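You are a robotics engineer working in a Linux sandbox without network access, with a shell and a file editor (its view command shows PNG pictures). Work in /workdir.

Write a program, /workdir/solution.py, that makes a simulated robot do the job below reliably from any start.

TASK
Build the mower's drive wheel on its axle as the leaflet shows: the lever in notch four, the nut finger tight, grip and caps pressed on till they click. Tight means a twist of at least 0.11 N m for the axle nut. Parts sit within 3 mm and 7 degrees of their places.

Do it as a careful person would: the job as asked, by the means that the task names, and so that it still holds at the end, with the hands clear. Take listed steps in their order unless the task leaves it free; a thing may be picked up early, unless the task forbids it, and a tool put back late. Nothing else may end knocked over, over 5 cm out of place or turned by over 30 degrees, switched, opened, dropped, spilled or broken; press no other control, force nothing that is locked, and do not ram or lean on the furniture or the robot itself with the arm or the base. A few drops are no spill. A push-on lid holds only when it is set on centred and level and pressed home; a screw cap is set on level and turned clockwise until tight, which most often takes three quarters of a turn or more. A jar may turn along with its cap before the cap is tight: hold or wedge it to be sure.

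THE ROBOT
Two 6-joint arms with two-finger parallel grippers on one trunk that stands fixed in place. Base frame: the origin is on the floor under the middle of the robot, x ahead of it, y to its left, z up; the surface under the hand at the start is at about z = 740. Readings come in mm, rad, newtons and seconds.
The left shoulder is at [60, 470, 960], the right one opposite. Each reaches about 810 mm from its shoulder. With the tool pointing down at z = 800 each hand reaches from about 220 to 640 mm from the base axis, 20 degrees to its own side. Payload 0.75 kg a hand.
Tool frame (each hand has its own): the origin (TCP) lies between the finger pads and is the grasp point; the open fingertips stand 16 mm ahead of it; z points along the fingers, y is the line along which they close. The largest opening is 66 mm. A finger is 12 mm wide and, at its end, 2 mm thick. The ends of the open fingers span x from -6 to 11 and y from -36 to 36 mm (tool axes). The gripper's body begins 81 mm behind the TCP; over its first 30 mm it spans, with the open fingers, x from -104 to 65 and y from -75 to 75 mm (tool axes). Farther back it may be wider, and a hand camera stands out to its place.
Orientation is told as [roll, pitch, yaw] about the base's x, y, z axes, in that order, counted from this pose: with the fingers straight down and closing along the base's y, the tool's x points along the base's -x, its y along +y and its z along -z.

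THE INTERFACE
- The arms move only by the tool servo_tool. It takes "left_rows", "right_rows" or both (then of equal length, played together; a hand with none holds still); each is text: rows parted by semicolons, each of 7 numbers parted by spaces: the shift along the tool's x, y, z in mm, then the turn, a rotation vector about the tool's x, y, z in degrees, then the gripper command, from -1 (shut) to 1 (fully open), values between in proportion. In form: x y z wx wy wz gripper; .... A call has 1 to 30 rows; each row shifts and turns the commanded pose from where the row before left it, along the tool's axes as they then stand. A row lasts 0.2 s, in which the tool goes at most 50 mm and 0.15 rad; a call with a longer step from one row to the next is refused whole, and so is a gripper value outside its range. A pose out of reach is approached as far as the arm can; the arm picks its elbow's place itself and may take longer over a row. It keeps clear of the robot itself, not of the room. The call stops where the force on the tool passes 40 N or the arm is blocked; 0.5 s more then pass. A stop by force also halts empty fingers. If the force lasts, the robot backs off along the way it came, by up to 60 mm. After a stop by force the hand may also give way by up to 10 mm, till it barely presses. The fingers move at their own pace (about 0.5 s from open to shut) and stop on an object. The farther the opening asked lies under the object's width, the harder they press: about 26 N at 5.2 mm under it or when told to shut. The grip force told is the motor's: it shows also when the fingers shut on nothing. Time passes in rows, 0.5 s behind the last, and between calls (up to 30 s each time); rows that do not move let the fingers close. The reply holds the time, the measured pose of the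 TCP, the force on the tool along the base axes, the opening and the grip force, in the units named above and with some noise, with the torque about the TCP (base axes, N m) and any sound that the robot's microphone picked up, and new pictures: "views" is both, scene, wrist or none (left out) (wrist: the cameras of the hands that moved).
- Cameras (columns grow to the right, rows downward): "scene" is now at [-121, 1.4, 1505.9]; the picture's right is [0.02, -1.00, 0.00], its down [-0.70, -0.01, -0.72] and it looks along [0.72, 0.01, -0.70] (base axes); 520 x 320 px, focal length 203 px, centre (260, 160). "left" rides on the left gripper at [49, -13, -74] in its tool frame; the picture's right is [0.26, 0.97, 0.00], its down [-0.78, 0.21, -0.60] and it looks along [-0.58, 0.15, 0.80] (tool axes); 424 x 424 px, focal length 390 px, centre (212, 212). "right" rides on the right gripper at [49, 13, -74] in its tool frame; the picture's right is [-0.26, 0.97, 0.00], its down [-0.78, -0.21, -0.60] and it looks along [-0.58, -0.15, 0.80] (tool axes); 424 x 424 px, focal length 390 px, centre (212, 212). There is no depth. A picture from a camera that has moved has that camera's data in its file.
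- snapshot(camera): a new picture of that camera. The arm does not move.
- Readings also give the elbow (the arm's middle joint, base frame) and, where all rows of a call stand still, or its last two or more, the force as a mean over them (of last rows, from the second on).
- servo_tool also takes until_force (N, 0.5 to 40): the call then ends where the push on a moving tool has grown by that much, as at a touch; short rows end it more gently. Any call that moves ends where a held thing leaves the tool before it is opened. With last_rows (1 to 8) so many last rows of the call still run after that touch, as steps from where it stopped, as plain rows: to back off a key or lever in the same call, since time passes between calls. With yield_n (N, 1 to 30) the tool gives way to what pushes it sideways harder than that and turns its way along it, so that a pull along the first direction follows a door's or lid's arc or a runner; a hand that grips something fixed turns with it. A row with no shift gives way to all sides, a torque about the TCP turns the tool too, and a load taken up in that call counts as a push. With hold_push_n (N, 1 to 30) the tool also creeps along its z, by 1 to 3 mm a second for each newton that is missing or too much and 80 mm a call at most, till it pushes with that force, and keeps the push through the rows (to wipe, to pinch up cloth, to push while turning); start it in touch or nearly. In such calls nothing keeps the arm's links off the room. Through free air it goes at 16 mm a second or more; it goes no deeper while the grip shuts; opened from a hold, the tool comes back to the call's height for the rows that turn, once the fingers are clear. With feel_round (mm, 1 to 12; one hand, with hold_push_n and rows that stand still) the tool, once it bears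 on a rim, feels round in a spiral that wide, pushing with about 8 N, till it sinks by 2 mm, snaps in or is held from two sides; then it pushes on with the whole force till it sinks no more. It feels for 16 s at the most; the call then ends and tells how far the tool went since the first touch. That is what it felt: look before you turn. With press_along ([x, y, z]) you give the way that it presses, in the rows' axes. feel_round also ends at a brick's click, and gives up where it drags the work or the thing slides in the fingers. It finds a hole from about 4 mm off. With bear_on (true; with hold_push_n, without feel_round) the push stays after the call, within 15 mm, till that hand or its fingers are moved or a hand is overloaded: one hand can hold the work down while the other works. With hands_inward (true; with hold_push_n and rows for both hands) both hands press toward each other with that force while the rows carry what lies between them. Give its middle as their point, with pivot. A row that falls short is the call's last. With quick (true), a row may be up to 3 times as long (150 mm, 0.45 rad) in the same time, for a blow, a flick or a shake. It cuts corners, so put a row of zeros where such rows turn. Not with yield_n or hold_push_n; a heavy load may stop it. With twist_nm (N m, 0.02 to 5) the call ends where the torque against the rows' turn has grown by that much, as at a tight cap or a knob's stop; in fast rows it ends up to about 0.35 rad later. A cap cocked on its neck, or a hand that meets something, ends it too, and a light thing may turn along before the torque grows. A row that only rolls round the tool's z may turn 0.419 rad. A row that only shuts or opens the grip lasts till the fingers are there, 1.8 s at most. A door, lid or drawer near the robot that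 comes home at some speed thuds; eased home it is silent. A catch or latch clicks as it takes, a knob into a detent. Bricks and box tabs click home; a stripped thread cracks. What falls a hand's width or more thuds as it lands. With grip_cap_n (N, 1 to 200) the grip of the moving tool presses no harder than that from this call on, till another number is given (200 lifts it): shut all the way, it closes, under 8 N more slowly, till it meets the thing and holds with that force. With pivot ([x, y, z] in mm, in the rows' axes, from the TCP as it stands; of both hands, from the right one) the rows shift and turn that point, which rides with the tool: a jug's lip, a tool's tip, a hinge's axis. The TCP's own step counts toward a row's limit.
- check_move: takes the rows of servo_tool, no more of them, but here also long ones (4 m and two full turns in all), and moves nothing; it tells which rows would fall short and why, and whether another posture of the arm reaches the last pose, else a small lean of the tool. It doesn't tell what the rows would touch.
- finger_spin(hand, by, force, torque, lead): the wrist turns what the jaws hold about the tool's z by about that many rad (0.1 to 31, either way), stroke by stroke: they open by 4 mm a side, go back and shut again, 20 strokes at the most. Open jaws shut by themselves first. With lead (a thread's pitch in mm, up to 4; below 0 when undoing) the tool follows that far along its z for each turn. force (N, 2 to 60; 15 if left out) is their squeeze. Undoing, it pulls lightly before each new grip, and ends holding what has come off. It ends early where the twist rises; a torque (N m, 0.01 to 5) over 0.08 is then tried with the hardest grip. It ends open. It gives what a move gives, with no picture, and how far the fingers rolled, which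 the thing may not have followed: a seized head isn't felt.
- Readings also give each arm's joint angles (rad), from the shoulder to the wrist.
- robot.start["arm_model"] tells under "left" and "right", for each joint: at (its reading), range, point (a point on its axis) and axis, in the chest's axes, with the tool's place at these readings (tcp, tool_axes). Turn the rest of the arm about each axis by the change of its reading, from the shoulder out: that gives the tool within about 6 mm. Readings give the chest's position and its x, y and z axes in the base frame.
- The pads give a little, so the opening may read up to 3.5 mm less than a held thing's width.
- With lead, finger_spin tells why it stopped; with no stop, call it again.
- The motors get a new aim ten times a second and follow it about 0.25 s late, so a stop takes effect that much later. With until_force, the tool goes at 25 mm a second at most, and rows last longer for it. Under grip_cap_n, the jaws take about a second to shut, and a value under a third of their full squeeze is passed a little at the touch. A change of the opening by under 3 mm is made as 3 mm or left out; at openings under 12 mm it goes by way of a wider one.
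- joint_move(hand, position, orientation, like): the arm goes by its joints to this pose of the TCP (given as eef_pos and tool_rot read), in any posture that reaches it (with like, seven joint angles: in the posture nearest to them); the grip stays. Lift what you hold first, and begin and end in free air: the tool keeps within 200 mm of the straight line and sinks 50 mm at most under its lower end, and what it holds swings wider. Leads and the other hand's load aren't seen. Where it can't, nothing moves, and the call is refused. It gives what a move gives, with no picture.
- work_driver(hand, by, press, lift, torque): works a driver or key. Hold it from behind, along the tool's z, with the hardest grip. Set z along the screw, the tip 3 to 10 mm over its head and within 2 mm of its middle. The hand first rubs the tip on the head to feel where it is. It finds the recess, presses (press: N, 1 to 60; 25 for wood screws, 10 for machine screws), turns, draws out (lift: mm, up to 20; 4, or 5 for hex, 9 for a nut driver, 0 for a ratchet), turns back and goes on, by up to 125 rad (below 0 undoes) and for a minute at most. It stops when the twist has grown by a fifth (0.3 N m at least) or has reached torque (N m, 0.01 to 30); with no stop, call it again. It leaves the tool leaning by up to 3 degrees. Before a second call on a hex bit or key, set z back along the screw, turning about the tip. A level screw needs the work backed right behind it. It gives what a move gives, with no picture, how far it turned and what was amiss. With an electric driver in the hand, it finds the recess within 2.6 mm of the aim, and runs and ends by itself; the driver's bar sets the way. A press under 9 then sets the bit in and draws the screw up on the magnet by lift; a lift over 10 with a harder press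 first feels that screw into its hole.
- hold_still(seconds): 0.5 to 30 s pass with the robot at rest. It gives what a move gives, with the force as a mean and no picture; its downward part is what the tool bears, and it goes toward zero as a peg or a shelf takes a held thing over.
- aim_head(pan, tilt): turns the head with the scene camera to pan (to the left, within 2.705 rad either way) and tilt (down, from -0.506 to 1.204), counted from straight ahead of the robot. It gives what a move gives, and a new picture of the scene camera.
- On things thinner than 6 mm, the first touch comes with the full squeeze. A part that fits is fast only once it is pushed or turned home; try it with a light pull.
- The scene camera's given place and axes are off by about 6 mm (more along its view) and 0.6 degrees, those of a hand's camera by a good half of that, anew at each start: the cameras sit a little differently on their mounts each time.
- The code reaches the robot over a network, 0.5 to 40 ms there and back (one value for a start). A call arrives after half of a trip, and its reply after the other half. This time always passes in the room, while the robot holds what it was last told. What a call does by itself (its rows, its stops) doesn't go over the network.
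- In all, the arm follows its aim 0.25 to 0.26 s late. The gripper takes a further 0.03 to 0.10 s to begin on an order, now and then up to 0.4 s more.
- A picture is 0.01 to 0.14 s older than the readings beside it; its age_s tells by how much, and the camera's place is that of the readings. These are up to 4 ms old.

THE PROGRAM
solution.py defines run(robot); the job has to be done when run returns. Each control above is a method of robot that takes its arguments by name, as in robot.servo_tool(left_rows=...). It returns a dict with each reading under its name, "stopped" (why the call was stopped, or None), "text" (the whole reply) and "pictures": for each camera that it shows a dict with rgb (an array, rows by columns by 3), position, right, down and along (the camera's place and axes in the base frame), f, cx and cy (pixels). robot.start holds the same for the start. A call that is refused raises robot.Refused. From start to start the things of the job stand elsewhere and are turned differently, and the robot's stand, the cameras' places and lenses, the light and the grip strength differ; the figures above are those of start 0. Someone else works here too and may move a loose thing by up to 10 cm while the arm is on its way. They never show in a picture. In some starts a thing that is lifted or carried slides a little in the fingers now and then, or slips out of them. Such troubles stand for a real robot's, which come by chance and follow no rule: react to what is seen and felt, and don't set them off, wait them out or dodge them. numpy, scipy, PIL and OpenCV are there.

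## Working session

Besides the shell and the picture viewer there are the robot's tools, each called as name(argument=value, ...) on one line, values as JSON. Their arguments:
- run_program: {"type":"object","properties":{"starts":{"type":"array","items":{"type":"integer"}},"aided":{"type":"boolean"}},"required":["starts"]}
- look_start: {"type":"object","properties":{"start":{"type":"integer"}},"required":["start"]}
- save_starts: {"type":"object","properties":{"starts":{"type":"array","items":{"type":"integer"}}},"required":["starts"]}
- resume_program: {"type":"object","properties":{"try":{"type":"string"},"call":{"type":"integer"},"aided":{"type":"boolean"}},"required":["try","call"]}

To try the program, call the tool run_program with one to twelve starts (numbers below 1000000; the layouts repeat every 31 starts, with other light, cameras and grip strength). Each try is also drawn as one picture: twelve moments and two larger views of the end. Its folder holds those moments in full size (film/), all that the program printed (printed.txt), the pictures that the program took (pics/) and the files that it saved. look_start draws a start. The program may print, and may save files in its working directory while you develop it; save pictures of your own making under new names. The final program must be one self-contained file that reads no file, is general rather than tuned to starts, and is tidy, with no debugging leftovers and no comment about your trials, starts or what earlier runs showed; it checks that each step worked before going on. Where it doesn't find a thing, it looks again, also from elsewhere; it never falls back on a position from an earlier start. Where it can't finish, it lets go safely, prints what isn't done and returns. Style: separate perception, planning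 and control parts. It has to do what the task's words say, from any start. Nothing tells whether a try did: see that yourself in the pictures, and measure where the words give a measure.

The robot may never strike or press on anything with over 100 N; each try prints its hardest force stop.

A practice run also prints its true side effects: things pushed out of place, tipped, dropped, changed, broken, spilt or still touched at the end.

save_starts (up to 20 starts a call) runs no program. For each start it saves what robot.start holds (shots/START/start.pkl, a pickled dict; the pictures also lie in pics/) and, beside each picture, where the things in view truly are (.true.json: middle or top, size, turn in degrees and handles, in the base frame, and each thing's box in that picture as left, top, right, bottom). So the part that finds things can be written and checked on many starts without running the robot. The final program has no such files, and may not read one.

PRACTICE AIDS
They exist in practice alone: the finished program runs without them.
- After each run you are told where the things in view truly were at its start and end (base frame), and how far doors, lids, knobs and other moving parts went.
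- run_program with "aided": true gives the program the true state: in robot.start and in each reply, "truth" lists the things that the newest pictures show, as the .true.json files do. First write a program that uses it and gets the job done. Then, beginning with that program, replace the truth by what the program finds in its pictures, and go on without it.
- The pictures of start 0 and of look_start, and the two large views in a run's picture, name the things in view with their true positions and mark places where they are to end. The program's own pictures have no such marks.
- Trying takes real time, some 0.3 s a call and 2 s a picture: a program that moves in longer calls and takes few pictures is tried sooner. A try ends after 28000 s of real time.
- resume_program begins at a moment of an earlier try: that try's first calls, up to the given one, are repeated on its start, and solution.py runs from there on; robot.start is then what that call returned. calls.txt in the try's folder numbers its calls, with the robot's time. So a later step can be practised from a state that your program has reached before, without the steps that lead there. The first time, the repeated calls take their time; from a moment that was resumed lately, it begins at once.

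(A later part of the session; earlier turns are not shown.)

View /workdir/runs/045_start247/film.png

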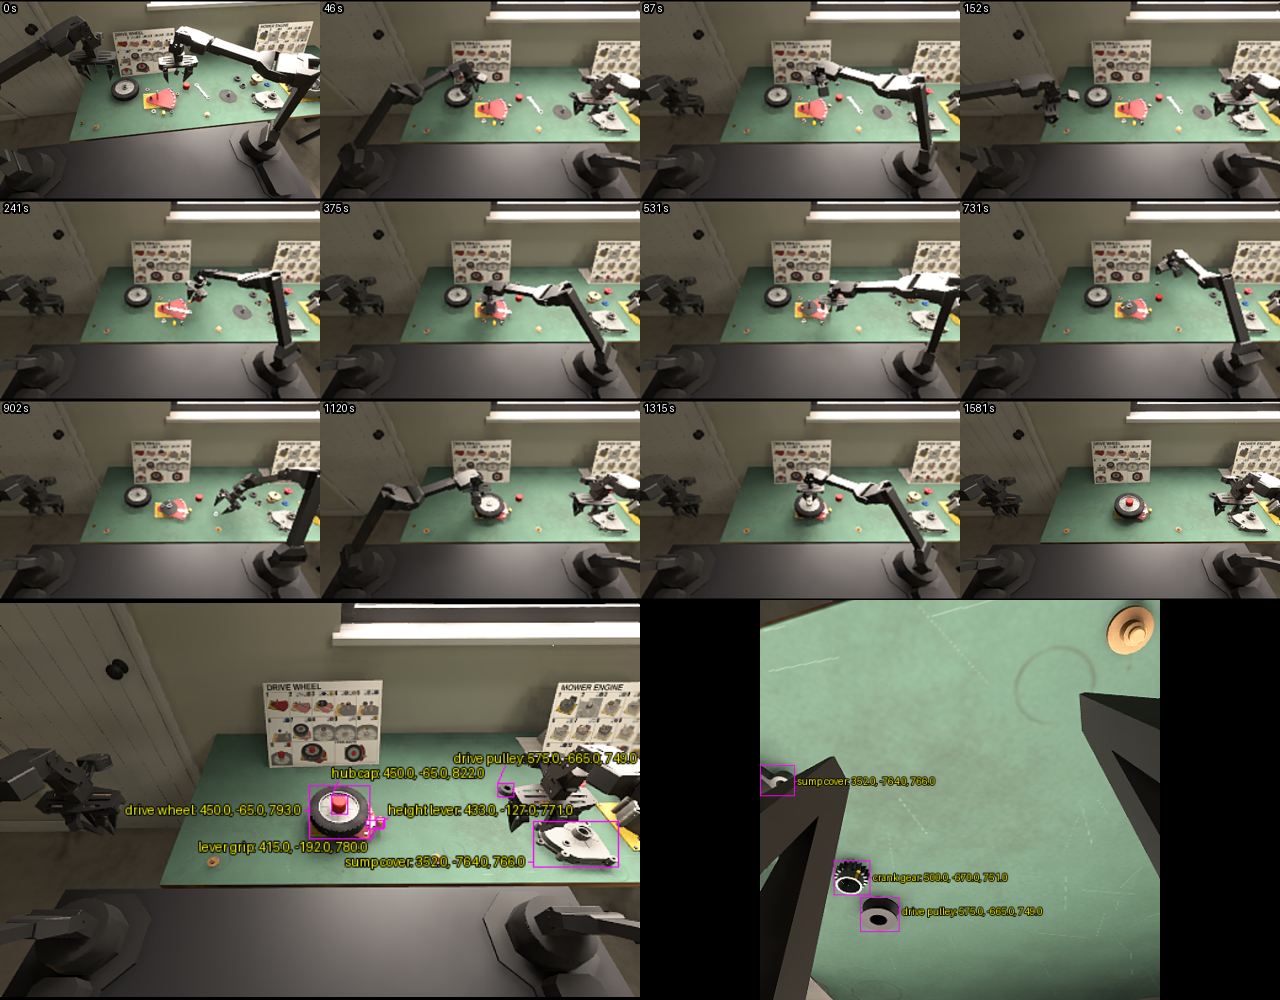

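```bash
cd /workdir && sed -n 1,368p src/70_job.py
```

```text
# ====================================================================== control: handling the parts

class Lost(Trouble):
    """A part has to be looked for, beginning at `near`."""

    def __init__(self, message, near):
        super().__init__(message)
        self.near = np.array([near[0], near[1], TABLE])


class Stuck(Trouble):
    """A part lies so that the fingers can't take it."""

    def __init__(self, part):
        super().__init__(f"there is no way to take the {part.kind.name}")
        self.part = part


class Missing(Trouble):
    """A part has been looked for in vain."""


class Hand:
    """An arm while it handles one part."""

    def __init__(self, scout, side, kind):
        self.scout, self.bench, self.rig, self.kind = scout, scout.bench, scout.rig, kind
        self.arm = scout.use(side)
        self.held, self.clearest = None, 0.0

    @property
    def part_pose(self):
        return self.arm.tool @ self.held

    def grips(self):
        return -5 < self.arm.width - self.kind.width < 3.5

    def check_grip(self):
        if not self.grips():
            where, self.held = self.part_pose[:3, 3], None
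            raise Lost(f"the {self.kind.name} is not in the fingers, which stand at {self.arm.width:.0f} mm", where)

    def must(self, done):
        if not done:
            if self.held is not None:
                self.check_grip()
            raise Trouble(f"the {self.arm.side} arm was stopped: {self.arm.stop}")

    def widest(self, tool):
        """The widest opening that there is room for at a pose."""
        for opening in (OPENING, 56, 46):
            room = clearance(tool[None], *hand_points(opening), self.bench.obstacles())[0]
            if opening > self.kind.width + 12 and room > 5:
                return opening
        return min(OPENING, self.kind.width + 12)

    def view_height(self, tool):
        """From how far over a grasp to look at the part: a hand that leans back looks past it from higher up."""
        return min(40, max(self.kind.height - self.kind.low + 12, np.interp(tool[2, 0], (-0.7, -0.25), (21, 40))))

    def lower(self, goal, over):
        """Brings the fingertips down to a pose from `over` above it, and lines them up on the way."""
        arm, tip = self.arm, np.array([3.15, 0, 16.3])
        self.must(arm.slide(shifted(goal, over * UP), 8))
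        if over > 14:
            self.must(arm.slide(shifted(goal, 7 * UP), 4))
        arm.line_up(tip, carry(goal, tip), 1.0)
        for _ in range(3):
            self.must(arm.dip(tip, carry(goal, tip)[2]))
            note("    lower", offset(arm.tool, goal)[:3], arm.load)  #D
            if abs(carry(arm.tool, tip)[2] - carry(goal, tip)[2]) < 1.0 or arm.load > 6:
                break

    def take(self, T, tool, floor=TABLE):
        """Shuts the fingers, with the tool at this pose, on a part that lies at T.

        A flat part on a floor is caught only by fingertips that bear on that floor.
        """
        arm, kind = self.arm, self.kind
        points = hand_points(kind.width)[0]
        lowest = points[np.argmin(carry(tool, points)[:, 2])]
        tool = shifted(tool, max(0, floor + 0.1 - carry(tool, lowest)[2]) * UP)
        arm.set_opening(kind.width + 2 * FINGER_GAP)
        self.lower(tool, max(8, min(25, kind.height - kind.low + 5)))
        if kind.flat and T[2, 3] < floor + 1:
            arm.press(tool, lowest * (1, 0, 1), 8)
            T = shifted(T, (carry(arm.tool, lowest)[2] - floor) * UP)
        self.shut(T)
        note("  shut", kind.name, arm.width, "off", offset(self.held, inverse(tool) @ T) * (1, 1, 1, 57, 57, 57))  #D

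    def shut(self, T):
        self.arm.set_opening(0)
        self.held = inverse(self.arm.tool) @ T
        self.held[1, 3] -= carry(self.held, (self.kind.at, 0, self.kind.low))[1]

    def pick(self, part, move):
        arm, tool = self.arm, part.pose @ move.frame @ move.grasp
        hover = shifted(tool, self.view_height(tool) * UP)
        arm.opening = self.widest(hover)
        self.scout.travel(arm, arm.linkage.joints(hover), picture=True)
        if not self.bench.confirm(part, arm.view(), 22):
            self.bench.remove(part)
            self.bench.vain_looks.append((part.middle, arm.side, hover[:3, :3]))
            raise Lost(f"the {self.kind.name} is not where it was", part.middle)
        part.failed_grasps.append((arm.side, hover[:3, :3]))
        T = part.pose @ move.frame
        self.take(T, shifted(T @ move.grasp, -2 * UP * (abs(T[2, 2]) < 0.5)), TABLE + part.rest.floor)
        self.bench.remove(part, taken=self.grips())
        self.check_grip()
        self.must(arm.slide(shifted(arm.tool, 7 * UP), 3, free=False))
        aside = way_out(self.kind, self.part_pose, self.bench.obstacles()) * self.kind.wide
        if aside.any():
            self.must(arm.slide(shifted(arm.tool, aside), 4, free=False))
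        self.must(arm.slide(shifted(arm.tool, 30 * UP), 8, picture=True))
        self.look()

    def look(self):
        """Sees how the part sits in the fingers now."""
        self.check_grip()
        view = self.arm.view()
        fit = fit_held(view, self.kind, view.tool @ self.held, [(FIXTURE, self.bench.fixture.pose)])
        note("  held", round(fit.support, 2), fit.count, self.arm.width, offset(inverse(view.tool) @ fit.pose, self.held) * (1, 1, 1, 57, 57, 57))  #D
        show(view, [(self.kind.shape, fit.pose), (FIXTURE, self.bench.fixture.pose)])  #D
        keep('held', view, self.kind, view.tool @ self.held, self.bench, self.rig)  #D
        self.clearest = max(self.clearest, fit.support)
        if fit.support > 0.35:
            self.held = inverse(view.tool) @ fit.pose
        elif fit.support < 0.6 * self.clearest:
            raise Trouble(f"the {self.kind.name} no longer shows where it was in the fingers")
        if wrong_way_round(view, self.kind, view.tool @ self.held) > 0.12:
            self.held = self.held @ upside_down(self.kind).frame
            raise Trouble(f"the {self.kind.name} is the wrong way round in the fingers")
        return view

    def bring(self, target, lift):
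        """Carries the part to `lift` above the target; returns the target as it is turned to suit the arm."""
        for _ in range(3):
            before, arm = self.held, self.arm
            turned = best_turn(arm.linkage, arm.joints, self.kind, target, self.held, self.bench.obstacles(), lift)
            if turned is None:
                raise Trouble(f"the {self.kind.name} sits askew in the fingers")
            over = shifted(turned, lift * UP) @ inverse(self.held)
            climb = over[2, 3] - arm.tool[2, 3]
            if self.kind is WHEEL and climb > 10 and held_out(arm.linkage, over) > held_out(arm.linkage, arm.tool):
                self.rise(climb + 5)
            try:
                self.scout.travel(arm, arm.linkage.joints(over), held_points(self.kind, self.held), picture=True)
            finally:
                self.check_grip()
            view = self.look()
            change = offset(self.held, before)
            if norm(change[:3]) < 4 and angle_between(self.held[:3, 2], before[:3, 2]) < 0.07:
                break
        if not self.kind.keyed:
            turned = turned @ pose(R=turn_z(rotvec(turned[:3, :3].T @ self.part_pose[:3, :3])[2]))
        return turned, view

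    def release(self):
        self.arm.set_opening(self.kind.width + 8)
        self.held = None

    def rise(self, by):
        self.must(self.arm.slide(shifted(self.arm.tool, by * UP), 8))

    def rise_over(self, height):
        """Goes straight up till the fingers, and what they hold, are above this height."""
        points = hand_points(self.arm.opening)[0] if self.held is None else held_points(self.kind, self.held)
        self.rise(max(5, TABLE + height - carry(self.arm.tool, points)[:, 2].min()))

    def set_down(self, target, rest):
        """Puts the part on the table, to be taken anew."""
        arm = self.arm
        goal = self.bring(target, 25)[0] @ inverse(self.held)
        self.must(arm.slide(shifted(goal, 5 * UP), 6))
        self.must(arm.slide(shifted(goal, -1.5 * UP), 2.5, free=False))
        place = self.part_pose
        arm.relax()
        self.release()
        self.rise(self.view_height(arm.tool))
        arm.opening = self.widest(arm.tool)
        arm.play([], 2, picture=True)
        part = Part(rest, place if rest.frame[2, 2] > 0.5 else pose(
            carry(place, (0, 0, self.kind.height / 2)), turn_z(math.atan2(place[1, 2], place[0, 2]))))
        self.bench.parts.append(part)
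        if not self.bench.confirm(part, arm.view(), 22):
            self.bench.remove(part)
            raise Lost(f"the {self.kind.name} is not where it was put", part.middle)

    def push_along(self, start, end):
        self.arm.opening = 0
        self.scout.travel(self.arm, self.arm.linkage.joints(shifted(start, 40 * UP)))
        self.lower(start, 18)
        self.must(self.arm.slide(end, 3, free=False))
        self.rise(40)

    def back_off(self):
        """Frees the hand after something went wrong; what it holds goes back on the table."""
        self.arm.relax()
        if self.held is None or not self.grips():
            self.held = None
            self.arm.set_opening(max(self.arm.width, self.kind.width) + 8)
            self.rise_over(AXLE_TOP + 10)
            return
        self.rise_over(AXLE_TOP + 10)
        self.look()
        kind = KINDS[self.kind.name]
        for rest in [upright(kind)] + [on_side(kind)] * (not kind.wide):
            place = spare_place(self.arm.linkage, self.arm.joints, self.bench, rest, self.held)
            if place is not None:
                self.set_down(place, rest)
                return
        raise Trouble(f"there is nowhere to put the {self.kind.name}")

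    def let_go(self):
        """Lowers what the hand holds till it bears on something, free table if that can be; returns the place."""
        arm = self.arm
        arm.relax()
        if self.held is not None and self.part_pose[2, 3] > TABLE + AXLE_TOP:
            plain = grasp(self.kind, 0.0, 0.15)
            place = spare_place(arm.linkage, arm.joints, self.bench, upright(self.kind), inverse(plain))
            if place is not None:
                over = arm.linkage.joints(shifted(place @ plain, 60 * UP))
                with suppress(Trouble):
                    self.scout.travel(arm, over, held_points(self.kind, self.held))
        for _ in range(40 * (self.held is not None)):
            before = arm.tool[2, 3]
            if not arm.slide(shifted(arm.tool, -8 * UP), 3, free=False) or arm.tool[2, 3] > before - 2.5:
                break
        place = arm.tool[:3, 3]
        arm.relax()
        self.release()
        arm.slide(shifted(arm.tool, 50 * UP), 8)
        return place


class Fitter(Hand):
    """An arm while it builds in the part of one step. Heights count from the table."""

    def __init__(self, scout, side, step):
        super().__init__(scout, side, step.kind)
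        self.step, self.seat, self.first_held = step, None, None

    @property
    def height(self):
        return self.part_pose[2, 3] - TABLE

    @property
    def home(self):
        return self.step.seat[2, 3]

    def tool_for(self, height, turn=0.0):
        """The tool's pose with the part on its shaft's axis at this height."""
        return shifted(self.seat @ pose(R=turn_z(turn)), (height - self.home) * UP) @ inverse(self.held)

    def report(self, tag):  #D
        note("  " + tag, round(self.height, 1), offset(self.part_pose, self.seat) * (1, 1, 1, 57, 57, 57), np.array(self.rig.reading[self.arm.side + "_contact_force"]), self.arm.width, self.rig.reading["clock"])  #D
        peek(self)  #D

    def approach(self):
        """Brings the part over its shaft."""
        bench, step = self.bench, self.step
        seat, view = self.bring(bench.fixture.pose @ bench.seat(step), step.depth + 18)
        fixture = bench.sight_fixture(view, step, [(self.kind.shape, view.tool @ self.held)])
        self.seat = pose(carry(fixture, bench.seat(step)[:3, 3]), seat[:3, :3])
        self.must(self.arm.slide(self.tool_for(step.ledges[0] + 9), 4))

    def retake(self, tool):
        """Takes a part that is on its shaft but not in its seat, and frees it."""
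        arm, bench, step = self.arm, self.bench, self.step
        T = levelled(bench.fixture.pose @ bench.built[step])
        arm.opening = self.kind.width + 2 * FINGER_GAP
        self.scout.travel(arm, arm.linkage.joints(shifted(tool, max(25, TABLE + step.ledges[0] + 10 - T[2, 3]) * UP)))
        self.take(T, tool)
        self.look()
        del bench.built[step]
        self.seat = bench.fixture.pose @ bench.seat(step)
        if not self.kind.keyed:
            self.seat = pose(self.seat[:3, 3], T[:3, :3])
        elif abs(wrap(heading(self.seat) - heading(self.part_pose))) > 0.5:
            raise Trouble(f"the {self.kind.name} is turned far from its place")
        if step.key and self.height < step.key + 3:
            self.must(arm.slide(shifted(arm.tool, (step.key + 3 - self.height) * UP), 3, free=False))
        self.wiggle(self.height + 3, 0.05 if self.kind.keyed else 0.3)
        self.look()

    def check_room(self, height):
        """A part that has swung in the fingers asks for a pose of the hand that may be blocked or out of reach."""
        arm, tools = self.arm, self.tool_for(height)[None]
        if angle_between(self.held[:3, 2], self.first_held[:3, 2]) > 0.2:
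            if np.isinf(pose_costs(arm.linkage, tools, arm.width, self.bench.obstacles(), 7, lenient=True)[0]):
                raise Trouble(f"the {self.kind.name} sits askew in the fingers")

    def pass_ledge(self, ledge):
        """Lowers the part past a ledge: by sight first, then by feel."""
        arm, free = self.arm, ledge == self.step.ledges[0]
        turn = (lambda: wrap(heading(self.seat) - heading(self.part_pose))) if self.kind.keyed else None
        for attempt in range(6):
            if self.height < ledge - 1.8:
                return
            self.check_room(ledge)
            if attempt:
                self.must(arm.slide(self.tool_for(ledge + 7), 4, free=False, picture=True))
                self.look()
            self.must(arm.slide(self.tool_for(ledge + 3.5), 4, free=free))
            arm.line_up(self.held[:3, 3], (*self.seat[:2, 3], TABLE + ledge), 0.6, turn, rounds=6 if free else 2)
            self.must(arm.dip(self.held[:3, 3], TABLE + ledge - 4, free=False))
            self.report("dipped %d" % ledge)  #D
            if self.height > ledge - 1.8:
                self.must(arm.slide(self.tool_for(ledge - 3), 1.5, free=False))
                self.report("slid")  #D
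            if self.kind.keyed and arm.load > 4.5:
                self.look()
            if self.height > ledge - 1.8 and attempt:
                arm.feel(2 + 0.5 * attempt)
                self.look()
                self.report("felt")  #D
        if self.height > ledge - 1.8:
            raise Trouble(f"the {self.kind.name} does not go onto its shaft")

    def wiggle(self, height, angle):
        """Turns the part to and fro while it bears lightly on its way to this height."""
        start = self.height
        turns = angle * np.sin(np.linspace(0, 1.5 * TURN, 25)[1:]) * np.linspace(1, 0.6, 24)
        heights = np.interp(range(24), (0, 3, 23), (start, height, height))
        tools = np.array(list(map(self.tool_for, heights, turns)))
        self.must(self.arm.follow(self.arm.linkage.joints(tools, LEAST_BEND), free=False))
        self.report("wiggled")  #D

    def thread(self):
        """Takes the part down its shaft, as far as it goes without force."""
        arm, step = self.arm, self.step
        for ledge in step.ledges:
            self.pass_ledge(ledge)
        if step.key:
            if self.height > step.key + 2:
                self.must(arm.slide(self.tool_for(step.key + 1), 4, free=False))
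            self.wiggle(max(self.home, min(self.height, step.key) - 2.5), 0.05)
        goal, stalls = self.home + step.short, 0
        while self.height > goal + 1 and stalls < 2:
            before = self.height
            if stalls and not self.kind.keyed:
                self.wiggle(max(goal - 1.5, before - 6), 0.15)
            else:
                self.must(arm.slide(self.tool_for(max(goal - 1.5, before - 8)), 3, free=False))
                self.report("down")  #D
            stalls = stalls + 1 if self.height > before - 2.5 else 0

    def fit_on(self):
        """Takes the held part from over its shaft as far down as it goes, and the hand away."""
        step, bench, self.first_held = self.step, self.bench, self.held
        self.thread()
        if self.kind.keyed and self.height > step.key + 10:
            raise Trouble(f"the {self.kind.name} sticks {self.height - self.home:.0f} mm above its seat")
        if self.kind is WHEEL:
            self.arm.press(self.tool_for(self.height), self.held[:3, 3], 20)
        self.arm.relax()
        self.pass_ledge(step.ledges[-1])
        height, turn = self.height, heading(self.part_pose) - heading(bench.fixture.pose)
        self.release()
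        bench.built[step] = pose((*bench.seat(step)[:2, 3], height), turn_z(turn))
        self.rise_over(max(step.ledges[0], height + self.kind.height) + 10)


class Tamper(Hand):
    """An arm while it presses a part home with its fingertips."""
```

```bash
cd /workdir && cat src/50_arm.py
```

```text
# ====================================================================== control: the arms

class Trouble(Exception):
    """A step did not work out; the message says what was seen or felt."""


def read_pose(reading, side):
    roll, pitch, yaw = reading[side + "_tool_rot"]
    return pose(reading[side + "_eef_pos"], turn_z(yaw) @ turn_y(pitch) @ turn_x(roll) @ turn_y(math.pi))


class Arm:
    """One arm. Poses are true ones: the readings corrected by the gauge.

    The joints sag and stop short of their aim, so each aim is led by a margin, which is refined as the arm moves.
    They are also soft, so a force is made by aiming beyond where they stand.
    """

    # Per joint: a fixed share, and a share for each mm by which the hand's weight hangs out from the joint.
    SAG = np.array([[0, -2, 6.5, 0, 0, 0], [0, 0.054, 0, 0.052, 0.063, 0]]) / 1000
    SLACK = np.array([[2.6, 5.9, 7.5, 2.3, 3.4, 3.5], [0, 0.028, 0, 0.03, 0.009, 0]]) / 1000
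    STIFFNESS = np.array([140, 245, 340, 72, 180, 50]) * 1000.0

    def __init__(self, rig, side):
        self.rig, self.side = rig, side
        start = rig.reading
        self.linkage = Linkage(start["arm_model"][side], np.array(start["chest position"]))
        self.aim = read_pose(start, side)
        self.gauge = Gauge(self.linkage, self.aim, start["pictures"][side])
        self.learnt = np.zeros((2, 6))
        self.way = np.zeros(6)
        self.opening, self.stop = OPENING, None

    @property
    def read_joints(self):
        return self.linkage.joints(read_pose(self.rig.reading, self.side))

    @property
    def joints(self):
        return self.read_joints + self.gauge.trim

    @property
    def tool(self):
        return self.linkage.tool(self.joints)

    @property
    def width(self):
        return float(self.rig.reading[self.side + "_gripper_width"])

    @property
    def load(self):
        """How hard the tool presses down."""
        reading = self.rig.reading
        return float((reading.get(self.side + "_mean force") or reading[self.side + "_contact_force"])[2])

    def view(self):
        """What the hand's camera shows now."""
        if self.side not in self.rig.reading.get("pictures", {}):
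            self.play([], 1, picture=True)
        return HandView(self.rig.reading["pictures"][self.side], self.gauge, self.read_joints, self.width)

    def margins(self, q, way):
        """How far the aim has to lead each joint that goes down (-1), up (1) or is to bear no force (0)."""
        overhang = -self.linkage.rates(q, carry(self.linkage.tool(q), (0, 0, -110)))[2]
        slack = self.SLACK[0] + self.SLACK[1] * abs(overhang) + (self.learnt[1] - self.learnt[0]) / 2
        return self.learnt.mean(0) - self.SAG[0] - self.SAG[1] * overhang + way * slack

    def aim_for(self, q):
        """The aim that takes the joints to these readings, or as near as they go."""
        return self.linkage.tool(np.minimum(q, JOINT_ENDS))

    def state_aim(self):
        """Tells the robot the aim outright; left to rows alone, its own idea of the aim drifts away."""
        R = self.aim[:3, :3] @ turn_y(math.pi)
        angles = [math.atan2(R[2, 1], R[2, 2]), -math.asin(R[2, 0]), math.atan2(R[1, 0], R[0, 0])]
        before, n = self.tool, _N[0]  #D
        with suppress(self.rig.robot.Refused):
            self.rig.call("joint_move", hand=self.side, position=self.aim[:3, 3].tolist(), orientation=angles,
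                          like=list(self.rig.reading[self.side + "_joint angles"]))
        note("    aim", "REFUSED" if n == _N[0] else "", offset(self.tool, before)[:3])  #D

    def sync(self):
        """Aims the arm at where it stands; needed wherever the rows sent so far don't tell its aim."""
        self.aim = self.aim_for(self.read_joints + self.margins(self.joints, 0))
        self.way = np.zeros(6)
        self.state_aim()

    def send(self, aims, **options):
        rows = []
        for aim in aims:
            step = inverse(self.aim) @ aim
            numbers = np.r_[step[:3, 3], np.degrees(rotvec(step[:3, :3])), 2 * self.opening / OPENING - 1]
            rows.append(" ".join(f"{n:.4f}" for n in numbers))
            self.aim = aim
        reply = self.rig.call("servo_tool", **{self.side + "_rows": ";".join(rows)}, **options)
        self.stop = reply["stopped"] or ("out of reach" if "out of reach" in reply["text"] else None)
        if self.stop or "feel_round" in options:
            self.sync()
        return not self.stop

    def play(self, aims, rest=0, picture=False, **options):
        """Sends the aims as rows, then `rest` rows that stand still. True unless the robot stopped the move."""
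        steps, last = [], self.aim
        for aim in aims:
            step = offset(aim, last)
            count = max(1, math.ceil(max(norm(step[:3]) / 48, norm(step[3:]) / 0.145)))
            steps += [nudged(last, step * (i + 1) / count) for i in range(count)]
            last = aim
        steps += [last] * rest
        for first in range(0, len(steps), 30):
            views = {"views": "wrist"} if picture and first + 30 >= len(steps) else {}
            if not self.send(steps[first:first + 30], **views, **options):
                return False
        return True

    def follow(self, goals, free=True, picture=False, **options):
        """Takes the joints through the goals. In free air the margins are refined by where they end."""
        start = reached = self.joints
        aims, margin = [], self.linkage.joints(self.aim) - self.read_joints
        for goal in goals:
            moves = abs(goal - reached) > 0.0009
            self.way = np.where(moves, np.sign(goal - reached), self.way)
            reached = np.where(moves, goal, reached)
            margin = np.where(moves | (self.way == 0), self.margins(reached, self.way), margin)
            aims.append(self.aim_for(reached - self.gauge.trim + margin))
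        if not self.play(aims, 2 if picture else 1, picture, **options):
            return False
        MOVES.append((self.side, self.linkage.joints(self.aim), self.read_joints, self.way.copy(), reached - start, reached - self.joints, free, _N[0]))  #D
        if free:
            miss = np.clip(reached - self.joints, -0.012, 0.012) * (reached != start)
            self.learnt += miss * np.array([np.where(self.way < 0, 0.35, 0.1), np.where(self.way > 0, 0.35, 0.1)])
            self.learnt = np.clip(self.learnt, -0.02, 0.02)
        return True

    def slide(self, goal, step=12.0, **options):
        return self.follow(straight_line(self.linkage, self.tool, goal, step), **options)

    def dip_to(self, point, height):
        """The shift that a point of the tool would make if the shoulder joint alone took it to that height."""
        place = carry(self.tool, point)
        way = self.linkage.rates(self.joints, place)[:3, 1]
        return way * (height - place[2]) / way[2]

    def line_up(self, point, target, tolerance, turn=None, rounds=6):
        """Brings a point of the tool onto the line along which it will dip to the target.

        This is left to the wrist, whose joints move in the finest steps. `turn` tells how far the tool is
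        yet to turn about the vertical.
        """
        height, gain, last = carry(self.tool, point)[2], 1.0, math.inf
        for _ in range(rounds):
            place = carry(self.tool, point)
            miss = np.r_[target - place - self.dip_to(point, target[2]), 0, 0, turn() if turn else 0]
            note("    line up", miss[:2], miss[5] * 57, place[2] - height)  #D
            if place[2] < height - 2.5:
                self.dip(point, height - 0.5)
                continue
            if norm(miss[:2]) < tolerance and abs(miss[5]) < 0.006:
                break
            gain, last = gain * (0.6 if norm(miss[:2]) > max(last, tolerance) else 1), norm(miss[:2])
            rates = self.linkage.rates(self.joints, place)
            care = weights(0.2, 0.2, 1.5, 0.01, 0.01, 0.002 if turn else 0.01)
            coarse = max(0.0004, 0.0003 * norm(miss) ** 2)
            change = gain * np.linalg.solve(rates.T @ care @ rates + weights(coarse, coarse, coarse, 0.03, 0.03, 0.03),
                                            rates.T @ care @ miss)
            if self.load > 9 or not self.follow([self.joints + change * 0.5, self.joints + change]):
                break

    def dip(self, point, height, **options):
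        """Takes a point of the tool to a height by the shoulder alone: its way is then exact, however it jerks."""
        place = carry(self.tool, point)
        angle = (height - place[2]) / self.linkage.rates(self.joints, place)[2, 1]
        shares = eased(abs(height - place[2]), 3.0)
        return self.follow(self.joints + np.outer(shares, (0, angle, 0, 0, 0, 0)), **options)

    def feel(self, width, force=4.0):
        """Sinks straight down till the tool bears, feels round for a way on, and sinks till it bears again."""
        lower = self.linkage.joints(shifted(self.tool, -25 * UP)) - self.gauge.trim
        down = unit(self.linkage.tool(lower)[:3, 3] - self.linkage.tool(self.read_joints)[:3, 3]) @ self.aim[:3, :3]
        self.send([self.aim] * 3, hold_push_n=force, feel_round=width, press_along=down.tolist())

    def push(self, point, force, move=np.zeros(6), rows=5, rest=2):
        """Leans on what a point of the tool touches, with about this force beyond the friction.

        The joints are also urged by `move`; the shoulder, which does most of the work, is urged in any case.
        """
        give = self.linkage.rates(self.joints, carry(self.tool, point))[:3].T @ force / self.STIFFNESS
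        way = np.clip(np.where(np.arange(6) == 1, give + move, move) / 0.004, -1, 1)
        goal = self.read_joints + move + give + self.margins(self.joints, way)
        self.way = np.zeros(6)
        return self.play(self.aim_for(np.linspace(self.linkage.joints(self.aim), goal, rows + 1)[1:]), rest)

    def press(self, tool, point, force, done=lambda: False, along=-UP):
        """Presses down harder and harder, keeping to the plumb line through the pose `tool`.

        It ends when `done` says so, or when the tool sinks no more under this force.
        """
        asked, sunk = 0.0, 0.0
        for _ in range(22):
            if done() or (self.load > force - 2.5 or asked > 1.2 * force) and sunk < 0.4:
                break
            asked += np.clip(0.8 * (force - self.load), 0, 6 if sunk < 1.5 else 1)
            before = carry(self.tool, point)[2]
            lower = shifted(tool, (before - np.clip(sunk + 1, 1, 5) - carry(tool, point)[2]) * UP)
            move = self.linkage.joints(lower, LEAST_BEND) - self.joints
            pressed = self.push(point, asked * along, move, rows=4, rest=3)
            sunk = before - carry(self.tool, point)[2]
            PUSHES.append((self.side, self.linkage.joints(self.aim) - self.read_joints - self.margins(self.joints, 0), self.read_joints, self.rig.reading, asked, pressed))  #D
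            note("    press", round(asked), carry(self.tool, point) - np.r_[carry(tool, point)[:2], TABLE], offset(self.tool, tool)[3:] * 57, np.array(self.rig.reading[self.side + "_contact_force"]), self.load, self.rig.clicks)  #D
            if not pressed:
                break

    def relax(self):
        """Takes all push off the tool, leaving it where it is."""
        for _ in range(2):
            start = self.joints
            self.push((0, 0, 0), np.zeros(3), rows=3, rest=0)
            if abs(self.joints - start).max() < 0.004:
                break

    def set_opening(self, opening):
        self.opening = float(np.clip(opening, 0, OPENING))
        self.play([], 2)


class Rig:
    """The robot with its newest reading."""

    def __init__(self, robot):
        self.robot, self.reading = robot, robot.start
        self.arms = {side: Arm(self, side) for side in HANDS}
        self.clicks = 0

    def call(self, name, **arguments):
        self.reading = getattr(self.robot, name)(**arguments)
        self.clicks += bool(re.search("heard:.*(snap|click)", self.reading["text"]))
        return self.reading
```

```bash
cd /workdir && sed -n 368,739p src/70_job.py; sed -n 1,131p src/40_plan.py
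```

```text
    def __init__(self, scout, side, step):
        super().__init__(scout, side, step.kind)
        self.step = step

    def get_over(self, axes, tip):
        """Brings the fingertips over the part; returns the middle of its top and the level way to the axle."""
        arm, bench, step = self.arm, self.bench, self.step
        top = np.r_[bench.seat(step)[:2, 3], bench.built[step][2, 3] + self.kind.height]
        over = carry(bench.fixture.pose, np.r_[top[:2], max(top[2] + 20, step.ledges[0] + 10)])
        arm.opening = self.kind.width + 8 if step.tamp else 0
        self.scout.travel(arm, arm.linkage.joints(pose(over, axes) @ pose(-tip)), picture=True)
        fixture = bench.sight_fixture(arm.view(), step)
        return carry(fixture, top), fixture[:3, :3] @ unit(-top * (1, 1, 0))

    def press_home(self, axes, tip):
        """The grip sits beyond the plate's edge, so it is pressed toward the axle too, lest the lever tips."""
        arm, step, clicks = self.arm, self.step, self.rig.clicks
        top, inward = self.get_over(axes, tip)
        inward = inward * (self.kind is GRIP)
        tool = pose(top + 2 * inward, axes) @ pose(-tip)
        above = 4 + self.kind.radius * math.sin(tilt_of(self.bench.built[step]))
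        self.must(arm.slide(shifted(tool, (above + 6) * UP), 6))
        self.must(arm.slide(shifted(tool, above * UP), 3))
        arm.line_up(tip, carry(tool, tip), 0.7)
        if carry(arm.tool, tip)[2] < top[2] + above - 2.5:
            self.must(arm.dip(tip, top[2] + above))
        arm.set_opening(step.tamp)
        if arm.width > step.tamp + 3:
            raise Trouble(f"the fingers have caught the {self.kind.name} instead of coming down on it")
        for _ in range(12):
            before = carry(arm.tool, tip)[2]
            self.must(arm.slide(shifted(tool, (before - 6 - top[2]) * UP), 3, free=False))
            note("  tamp", carry(arm.tool, tip) - top, arm.load, arm.width, arm.side, "lean", round(57 * math.asin(tool[2, 0])))  #D
            if arm.load > 4.5 or carry(arm.tool, tip)[2] > before - 1.5:
                break
        arm.press(tool, tip, 35, lambda: self.rig.clicks > clicks, 0.4 * inward - UP)
        note("  tamped", carry(arm.tool, tip)[2] - self.kind.height - TABLE, step.seat[2, 3])  #D
        arm.relax()
        self.rise(4)
        if step.tamp:
            arm.set_opening(self.kind.width + 8)
        self.rise_over(max(step.ledges[0], step.seat[2, 3] + self.kind.height) + 10)


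class Screwer(Hand):
    """An arm while it turns the nut down, stroke by stroke. Headings fall as the nut turns clockwise."""

    PROOF, FIRM = 0.15, 0.24

    def __init__(self, scout, step, sweep):
        super().__init__(scout, sweep.side, NUT)
        self.step, self.sweep = step, sweep
        self.nut = levelled(self.bench.fixture.pose @ self.bench.built[step])
        self.grasp = grasp(NUT, 0.0, sweep.lean)

    @property
    def height(self):
        return self.nut[2, 3] - TABLE

    @property
    def turn(self):
        """The heading of the tool, counted as the sweep counts it."""
        middle = (self.sweep.first + self.sweep.last) / 2
        return middle + wrap(heading(self.arm.tool @ inverse(self.grasp)) - middle)

    def tool_at(self, turn, rise=0.0):
        return pose(self.nut[:3, 3] + rise * UP, turn_z(turn)) @ self.grasp

    def swing_to(self, goal, rises, pace, **options):
        """Swings the tool round the axle, while its height over the nut goes from the one rise to the other."""
        start = self.turn
        tools = [self.tool_at(start + (goal - start) * share, np.interp(share, (0, 1), rises))
                 for share in eased(abs(goal - start), pace)]
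        return self.arm.follow(self.arm.linkage.joints(np.array(tools), LEAST_BEND), **options)

    def see_nut(self, trust):
        """Takes the nut's turn from the picture, and its place with this much trust."""
        view = self.arm.view()
        fit = fit_nut(view, self.nut, self.bench.bodies(self.step))
        note("    nut", round(fit.support, 2), fit.count, offset(fit.pose, self.nut) * (1, 1, 1, 57, 57, 57), fit.pose[2, 3] - TABLE)  #D
        show(view, [(NUT.shape, fit.pose)])  #D
        truth(self.rig, NUT.name)  #D
        if fit.support > DOUBTFUL:
            turn = heading(self.nut) + wrap(heading(fit.pose) - heading(self.nut), FLAT)
            self.nut = pose(self.nut[:3, 3] + trust * (fit.pose - self.nut)[:3, 3], turn_z(turn))
        self.bench.built[self.step] = inverse(self.bench.fixture.pose) @ self.nut

    def flat_before(self, turn):
        """The nearest heading, not beyond this one by much, at which the fingers lie on the nut's flats."""
        return min(turn, turn + 0.2 - (turn + 0.2 - heading(self.nut)) % FLAT)

    def get_over(self):
        arm, bench = self.arm, self.bench
        arm.opening = Sweep.OPENING
        self.scout.travel(arm, arm.linkage.joints(self.tool_at(self.flat_before(self.sweep.first), 24)), picture=True)
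        self.nut[:2, 3] = bench.sight_fixture(arm.view(), self.step)[:2, 3]
        self.see_nut(0.5)
        self.must(self.swing_to(self.flat_before(self.sweep.first), (24, 14), 0.14))

    def take_flats(self):
        arm, tip = self.arm, fingertip(self.sweep.lean)[0]
        start = self.flat_before(self.sweep.first)
        rise = carry(arm.tool, tip)[2] - carry(self.tool_at(start), tip)[2]
        self.must(self.swing_to(start, (rise, max(rise, 1.0) if rise > 5 else 1.0), 0.14))
        for spare in (0, 1.5, 3):
            goal = self.tool_at(start, spare)
            if rise > 5 or spare or norm((carry(arm.tool, tip) - carry(goal, tip))[:2]) > 2:
                self.lower(goal, 8 if rise > 5 else 3)
            elif carry(arm.tool, tip)[2] > carry(goal, tip)[2] + 1:
                self.must(arm.dip(tip, carry(goal, tip)[2]))
            arm.set_opening(0)
            if self.grips():
                return
            arm.set_opening(Sweep.OPENING)
        raise Trouble("the fingers do not get hold of the nut on the axle")

    def stroke(self, most, pace, twist):
        """Turns the nut by `most`, or till the sweep ends or the twist is reached.

        Returns how far the picture shows it to have turned, and whether it held the twist.
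        """
        arm, start, was = self.arm, self.turn, heading(self.nut)
        angle, drop = min(most, start - self.sweep.last), THREAD_PITCH / TURN
        self.swing_to(start - angle, (-2.5, -2.5 - drop * angle), pace, free=False, twist_nm=twist)
        turned, stop = max(0.0, start - self.turn), arm.stop
        note("  stroke", round(57.3 * start), round(57.3 * turned), twist, self.rig.reading[arm.side + "_wrist_torque"], np.array(self.rig.reading[arm.side + "_contact_force"]), arm.width, self.height)  #D
        arm.relax()
        arm.opening = Sweep.OPENING
        arm.play([], 3, picture=True)
        self.nut = pose(self.nut[:3, 3] - drop * turned * UP, turn_z(start - turned))
        self.see_nut(0.35)
        return turned - (turned + 0.35 + heading(self.nut) - was) % FLAT + 0.35, "torque" in (stop or "")

    def tighten(self):
        """Whether the nut has come to stand fast against a twist that is more than enough.

        The last strokes are short, so that a nut which stays behind doesn't look like one that has turned.
        """
        self.get_over()
        proven, stands, last_stretch, top = False, 0, 0.0, self.height
        for count in range(80):
            self.take_flats()
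            nearly_home = self.height < self.step.seat[2, 3] + 1.6
            if proven or stands or last_stretch > 1.5 * TURN:
                advance, held = self.stroke(0.55, 0.04, self.FIRM if proven else self.PROOF)
            else:
                advance, held = self.stroke(TURN, 0.08 if nearly_home else 0.13, self.PROOF)
            proven = nearly_home and (held or proven and advance < 0.4)
            stands = stands + 1 if advance < 0.15 else 0
            last_stretch += advance * nearly_home
            note("    advance", round(57.3 * advance), stands, proven)  #D
            if stands >= (2 if proven else 4) or count == 14 and self.height > top - 2.5:
                break
        self.rise_over(AXLE_TOP + 12)
        return proven and stands >= 2


# ====================================================================== the job

def misfit(step, seat, found):
    """What is wrong with how a part sits; None if nothing is."""
    if found[2, 3] - seat[2, 3] > 2.5:
        return f"stands {found[2, 3] - seat[2, 3]:.0f} mm above its seat"
    if tilt_of(found) > 0.09:
        return "sits cocked"
    if step.kind.keyed and abs(wrap(heading(found) - heading(seat))) > 0.08:
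        return "is turned from its place"
    return None


def can_be_driven(step, found):
    """Whether a part is so far on its shaft that pressing or screwing takes it home."""
    if step.tight or step.kind is NUT:
        return found[2, 3] < step.ledges[-1] - 1.5 and tilt_of(found) < (0.35 if step.tight else 0.15)
    return step.tamp is not None


class Job:
    """Takes the leaflet's steps in their order, and checks each before it goes on."""

    def __init__(self, robot):
        self.rig = Rig(robot)
        self.scout, self.hand = Scout(self.rig), None
        self.linkages = [arm.linkage for arm in self.rig.arms.values()]

    @property
    def bench(self):
        return self.scout.bench

    def survey(self):
        self.scout.find_fixture()
        self.scout.hunt(self.scout.calibrate("left") + self.scout.calibrate("right"))

    def plan(self, step, parts, keep_off=()):
        """The part to carry next, and how: the handiest of these parts, or else a neighbour that hems one in."""
        if not parts:
            raise Missing(f"the {step.kind.name} is not found")
        plans = [(part, next_move(self.linkages, self.bench, part, step, keep_off)) for part in parts]
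        plan = min((plan for plan in plans if plan[1]), key=lambda plan: plan[1].cost, default=None)
        plan = plan or room_making_move(self.linkages, self.bench, parts[0], keep_off)
        if plan is None:
            raise Stuck(parts[0])
        part, move = plan; note(part.kind.name, move.side, "cost", round(move.cost, 1), "lean", np.degrees(math.asin(move.grasp[2, 0])).round(), "via", None if move.rest is None else move.target[:3, 3])  #D
        return plan

    def shift(self, part, move):
        self.hand = Hand(self.scout, move.side, move.hold)
        self.hand.pick(part, move)
        self.hand.set_down(move.target, move.rest)

    def nudge(self, part):
        """Pushes a part that can't be taken as it lies, and finds it again."""
        plan = toppling_push if part.kind is LEVER and part.rest.lying else freeing_push
        choice = plan(self.linkages, self.bench, part)
        if choice is None:
            raise Trouble(f"there is no way to push the {part.kind.name} free")
        self.hand = Hand(self.scout, choice[0], part.kind)
        self.hand.push_along(*choice[1:])
        self.hand = None
        self.bench.remove(part)
        self.scout.hunt(near=part.middle)

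    def clear_way(self, step, *stops):
        """Moves aside the parts that this step's part would cover or hem in, at its seat or at other poses."""
        bench = self.bench
        coming = [bulk.placed(T) for T in (bench.fixture.pose @ bench.seat(step), *stops) for bulk in step.kind.bulk]
        for part in [part for part in bench.parts if part.kind is not step.kind] * 2:
            if part in bench.parts and in_the_way(self.linkages, bench, part, coming):
                self.shift(*self.plan(bench.step_for(part.kind), [part], coming))

    def fetch(self, step):
        """Brings a step's part over its shaft, by way of other places on the table if need be."""
        for lever in [part for part in self.bench.parts if part.kind is LEVER and part.rest.lying]:
            self.nudge(lever)
        self.clear_way(step)
        for _ in range(5):
            part, move = self.plan(step, [part for part in self.bench.parts if part.kind is step.kind])
            if move.rest is None:
                self.hand = Fitter(self.scout, move.side, step)
                self.hand.pick(part, move)
                self.hand.approach()
                return
            if step.kind is part.kind is WHEEL:
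                self.clear_way(step, move.target)
            self.shift(part, move)
        raise Trouble(f"the {step.kind.name} does not come within reach of its seat")

    def retake(self, step, tried):
        choice = second_grasp(self.linkages, self.bench, step, tried)
        if choice is None:
            raise Trouble(f"there is no way to take the {step.kind.name} on its shaft")
        self.hand = Fitter(self.scout, choice[0], step)
        self.hand.retake(choice[1])

    def tamp(self, step):
        choice = tamping_pose(self.linkages, self.bench, step, self.scout.busy)
        if choice is None:
            raise Trouble(f"there is no way to press the {step.kind.name}")
        self.hand = Tamper(self.scout, choice[0], step)
        self.hand.press_home(*choice[1:])

    def screw(self, step, tried):
        sweep = best_sweep(self.linkages, self.bench, step, tried)
        if sweep is None:
            raise Trouble("there is no way to turn the nut")
        note("  sweep", sweep.side, np.degrees([sweep.lean, sweep.first, sweep.last]))  #D
        tried.append(sweep)
        self.hand = Screwer(self.scout, step, sweep)
        return self.hand.tighten()

    def free_hand(self):
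        """Gets the working hand empty and clear; returns the place where a part was lost on the way, if any."""
        hand, self.hand, near = self.hand, None, None
        for _ in range(3 * (hand is not None)):
            try:
                hand.back_off()
                return near
            except Lost as lost:
                near = lost.near
            except Trouble as trouble:
                print(trouble)
        return hand and np.r_[hand.let_go()[:2], TABLE]

    def recover(self, step, troubles):
        """Frees the hand, and finds again whatever is no longer known to be anywhere.

        The more has gone wrong, the more it takes to believe that the part is on its shaft.
        After every other trouble, a part on the table is looked for anew: it may not lie as it seemed to.
        """
        bench, near, views = self.bench, self.free_hand(), []
        if isinstance(troubles[-1], Stuck) and len(troubles) % 2:
            self.nudge(troubles[-1].part)
            return
        near = getattr(troubles[-1], "near", None) if near is None else near
        if near is None and step not in bench.built and len(troubles) % 2 == 0:
            for part in [part for part in bench.parts if part.kind is step.kind]:
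                bench.remove(part)
                near = part.middle
        seat = carry(bench.fixture.pose, bench.seat(step)[:3, 3] * (1, 1, 0))
        if step in bench.built or step.kind in bench.missing() and (near is None or norm(near - seat) < 40):
            views = self.scout.inspect(step, min(SURE, DOUBTFUL + 0.05 * len(troubles)))
        if bench.missing():
            self.scout.hunt(views, seat if near is None else near)

    def build(self, step):
        """Works at one step till its part is seen in its seat, and has clicked or is tight if it is to."""
        bench, clicks = self.bench, self.rig.clicks
        closings, sweeps, troubles, drives = [], [], [], 0
        for _ in range(12):
            try:
                self.hand = None
                if step not in bench.built:
                    self.fetch(step)
                elif drives >= 3 or not can_be_driven(step, bench.built[step]):
                    self.retake(step, closings)
                if self.hand:
                    closings.append(self.hand.arm.tool[:3, 1])
                    self.hand.fit_on()
                    drives = 0
                drives += 1
                fast = step.kind is not NUT or self.screw(step, sweeps)
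                clicked = step.clicks and self.rig.clicks > clicks
                if step.tamp is not None and (drives > 1 or step.tight and not clicked):
                    self.tamp(step)
                self.hand = None
                self.scout.inspect(step, FAINT + 0.05)
                if step not in bench.built:
                    raise Trouble(f"the {step.kind.name} does not show on its shaft")
                fault = misfit(step, bench.seat(step), bench.built[step])
                if not fault and step.clicks and self.rig.clicks == clicks and drives < 3:
                    fault = "has not clicked"
                if not fault and fast:
                    bench.built[step] = pose(bench.seat(step)[:3, 3], turn_z(heading(bench.built[step])))
                    return
                print(f"the {step.kind.name} {fault or 'is not tight yet'}")
            except Trouble as trouble:
                print(trouble)
                troubles.append(trouble)
                if sum(isinstance(trouble, Missing) for trouble in troubles) > 2:
                    raise
                with suppress(Trouble):
                    self.recover(step, troubles)
        raise Trouble(f"the {step.kind.name} could not be seated")

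    def withdraw(self):
        """Lets go of whatever is held, and takes the hands away."""
        with suppress(Exception):
            self.free_hand()
        with suppress(Exception):
            self.scout.use(None)


def run(robot):
    #F job, left = Job(robot), list(STEPS)
    job = resumed(robot) or Job(robot)  #D
    left = [step for step in STEPS[:LAST] if not job.bench or step not in job.bench.built][:MOST]  #D
    try:
        if not job.bench:  #D
            job.survey()  #D
        #F job.survey()
        while left:
            job.hand = None  #D
            checkpoint(job, left[0].kind.name)  #D
            meddle(job, left[0])  #D
            job.build(left[0])
            left.pop(0)
    except Exception as trouble:
        note(_tb.format_exc()[-900:])  #D
        print(f"Stopping: {trouble}")
    job.withdraw()
    print("Not done: " + ", ".join(step.kind.name for step in left) if left else "The wheel is built.")


# ====================================================================== planning: room and reach

LEAST_BEND = 0.2
JOINT_LOW = np.array([-2.1, -1.3, LEAST_BEND + 0.21, -2.4, 0.2, -3.0])
JOINT_HIGH = np.array([2.1, 1.205, 2.85, 2.4, 2.15, 3.0])
JOINT_ENDS = np.array([3.04, 1.217, 3.09, 3.04, 2.19, 3.04])
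JOINT_RESERVE = np.array([0.1, 0.065, 0.15, 0.2, 0.1, 0.15])
JOINT_ARMS = np.array([600, 600, 500, 330, 330, 300])


def rim_points(x0, x1, y0, y1, z, spacing):
    corners = np.array(oblong(x0, x1, y0, y1), float)
    sides = [np.linspace(a, b, math.ceil(norm(b - a) / spacing), endpoint=False)
             for a, b in zip(corners, np.roll(corners, -1, 0))]
    return np.c_[np.vstack(sides), np.full(sum(map(len, sides)), z)]


def hand_points(*openings):
    """Points on the gripper in the tool's frame, at one opening or more, and the room that each is to keep."""
    table = np.array(FINGER + ((-80, -25, 23.5, 7, 42),))[::-1]
    finger = np.vstack([rim_points(*(np.interp(z, table[:, 0], column) for column in table.T[1:]), z, spacing)
                        for z, spacing in ((16.3, 4), (11, 5), (4, 6), (-5, 8), (-16, 10), (-28, 12), (-40, 12),
                                           (-52, 12), (-66, 14), (-80, 14))])
    finger = np.vstack([finger + (0, opening / 2, 0) for opening in openings])
    body = [rim_points(-35, 35, -75, 75, z, 16) for z in (-81, -120)]
    body += [rim_points(-104, -60, -24, 24, -81, 15), rim_points(-104, -60, -24, 24, -135, 24),
             rim_points(36, 65, -28, 28, -62, 15), rim_points(36, 65, -28, 28, -92, 28),
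             rim_points(-40, 40, -40, 40, -200, 40)]
    points = np.vstack([finger, finger * (1, -1, 1), *body])
    return points, np.interp(-points[:, 2], (-16.3, 0, 40, 80), (0, 1.5, 4, 7))


def finger_points(opening, spare):
    """Points that lie `spare` outside the fingers' ends, and the room that each is to keep."""
    table = np.array(FINGER)[::-1]
    rims = []
    for z in (16.3, 8, -4):
        x0, x1, y0, y1 = (np.interp(z, table[:, 0], column) for column in table.T[1:])
        rims.append(rim_points(x0 - spare, x1 + spare, y0, y1 + spare, z - 0.6 * spare, 5))
    finger = np.vstack(rims) + (0, opening / 2, 0)
    return np.vstack([finger, finger * (1, -1, 1)]), np.zeros(2 * len(finger))


def clearance(poses, points, room, obstacles):
    """For each pose, the least gap of the points to the table and the obstacles, less the room they keep."""
    placed = carry(poses, points)
    least = (placed[..., 2] - TABLE - room).min(-1)
    low, high = placed.reshape(-1, 3).min(0) - 30, placed.reshape(-1, 3).max(0) + 30
    for thing in obstacles:
        if thing.top > low[2] and np.all((thing.at > low[:2] - thing.radius) & (thing.at < high[:2] + thing.radius)):
            least = np.minimum(least, (thing.gaps(placed) - room).min(-1))
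    return least


def in_reach(q, reserve=1.0):
    return ((q > JOINT_LOW + reserve * JOINT_RESERVE) & (q < JOINT_HIGH - reserve * JOINT_RESERVE)).all(-1)


def strain(q):
    """How awkward a posture is: a stretched elbow, a straight wrist, joints near their ends."""
    return (np.maximum(0, 0.9 - q[..., 2]) * 3 + np.maximum(0, 0.6 - q[..., 4]) * 3
            + np.maximum(0, abs(q[..., 5]) - 2.2) + 0.15 * abs(q[..., 3]))


def viewpoints(gauge, target, distances, obstacles):
    """Postures whose camera sees the target between the open fingers, and how far off plumb each looks at it.

    In each of them the fingers also have room to shut.
    """
    turn, lean, distance = grid(np.radians(np.arange(-150, 151, 15)), np.radians(np.arange(-35, 41, 7.5)), distances)
    R = tool_axes(gauge.linkage.bearing(target) + turn, lean)
    eye = gauge.mount[:3, 3]
    sight = unit((0, 0, 8) - eye)
    poses = pose(target - R @ eye - R @ sight * distance[:, None], R)
    q = gauge.linkage.joints(poses)
    good = in_reach(q)
    if good.any():
        good[good] = clearance(poses[good], *hand_points(0, OPENING / 2, OPENING), obstacles) > 12
    return q[good], np.arccos(-(R @ sight)[good, 2]), distance[good]


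def spread_out(postures, first, count):
    """Postures as unlike each other as can be, in an order that keeps the way short."""
    chosen = [first]
    while len(chosen) < count:
        apart = np.linalg.norm((postures[:, None] - np.array(chosen)) * (2, 2, 2, 1, 1.5, 0.7), axis=-1).min(1)
        chosen.append(postures[np.argmax(apart)])
    tour = [chosen.pop(0)]
    while chosen:
        tour.append(chosen.pop(int(np.argmin([abs((q - tour[-1]) * JOINT_ARMS).max() for q in chosen]))))
    return tour


def eased(length, step):
    """Shares of a way, from rest to rest, with no step longer than `step`."""
    count = max(1, math.ceil(length / step))
    speeds = np.minimum(1, (np.minimum(np.arange(count + 2), np.arange(count + 2)[::-1]) + 1) / 2)
    return np.cumsum(speeds) / speeds.sum() if count > 1 else np.array([1.0])


def joint_line(start, goal, step):
    return start + (goal - start) * eased(abs((goal - start) * JOINT_ARMS).max(), step)[:, None]


def straight_line(linkage, start, goal, step):
    change = offset(goal, start)
    shares = eased(max(norm(change[:3]), norm(change[3:]) * 200), step)
    return linkage.joints(np.array([nudged(start, change * share) for share in shares]), LEAST_BEND)


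def route(linkage, start, goal, points, room, obstacles, step=40.0):
    """Joint angles from one posture to another: straight up as far as needed, across, and straight down."""
    ends = linkage.tool(np.array([start, goal]))
    needed = np.clip(clearance(ends, points, room, obstacles).min() - 2, 3, 14)
    far = norm(ends[1, :2, 3] - ends[0, :2, 3]) > 120
    least = np.maximum(0, TABLE + 58 - carry(ends, points)[..., 2].min(1)) * far
    for height in (0, *(TABLE + np.arange(50, 330, 25))):
        rises = np.maximum(least, height - ends[:, 2, 3])
        if height and np.all(rises == least):
            continue
        over = shifted(ends, rises[:, None] * UP)
        across = np.minimum(linkage.joints(over, LEAST_BEND), JOINT_ENDS)
        if clearance(linkage.tool(joint_line(*across, 12)), points, room, obstacles).min() > needed:
            break
    legs = [straight_line(linkage, ends[0], over[0], step * 0.6)] if rises[0] > 1 else []
    legs.append(joint_line(*across, step))
    if rises[1] > 1:
        legs.append(straight_line(linkage, over[1], ends[1], step * 0.6))
    return np.vstack(legs)
```

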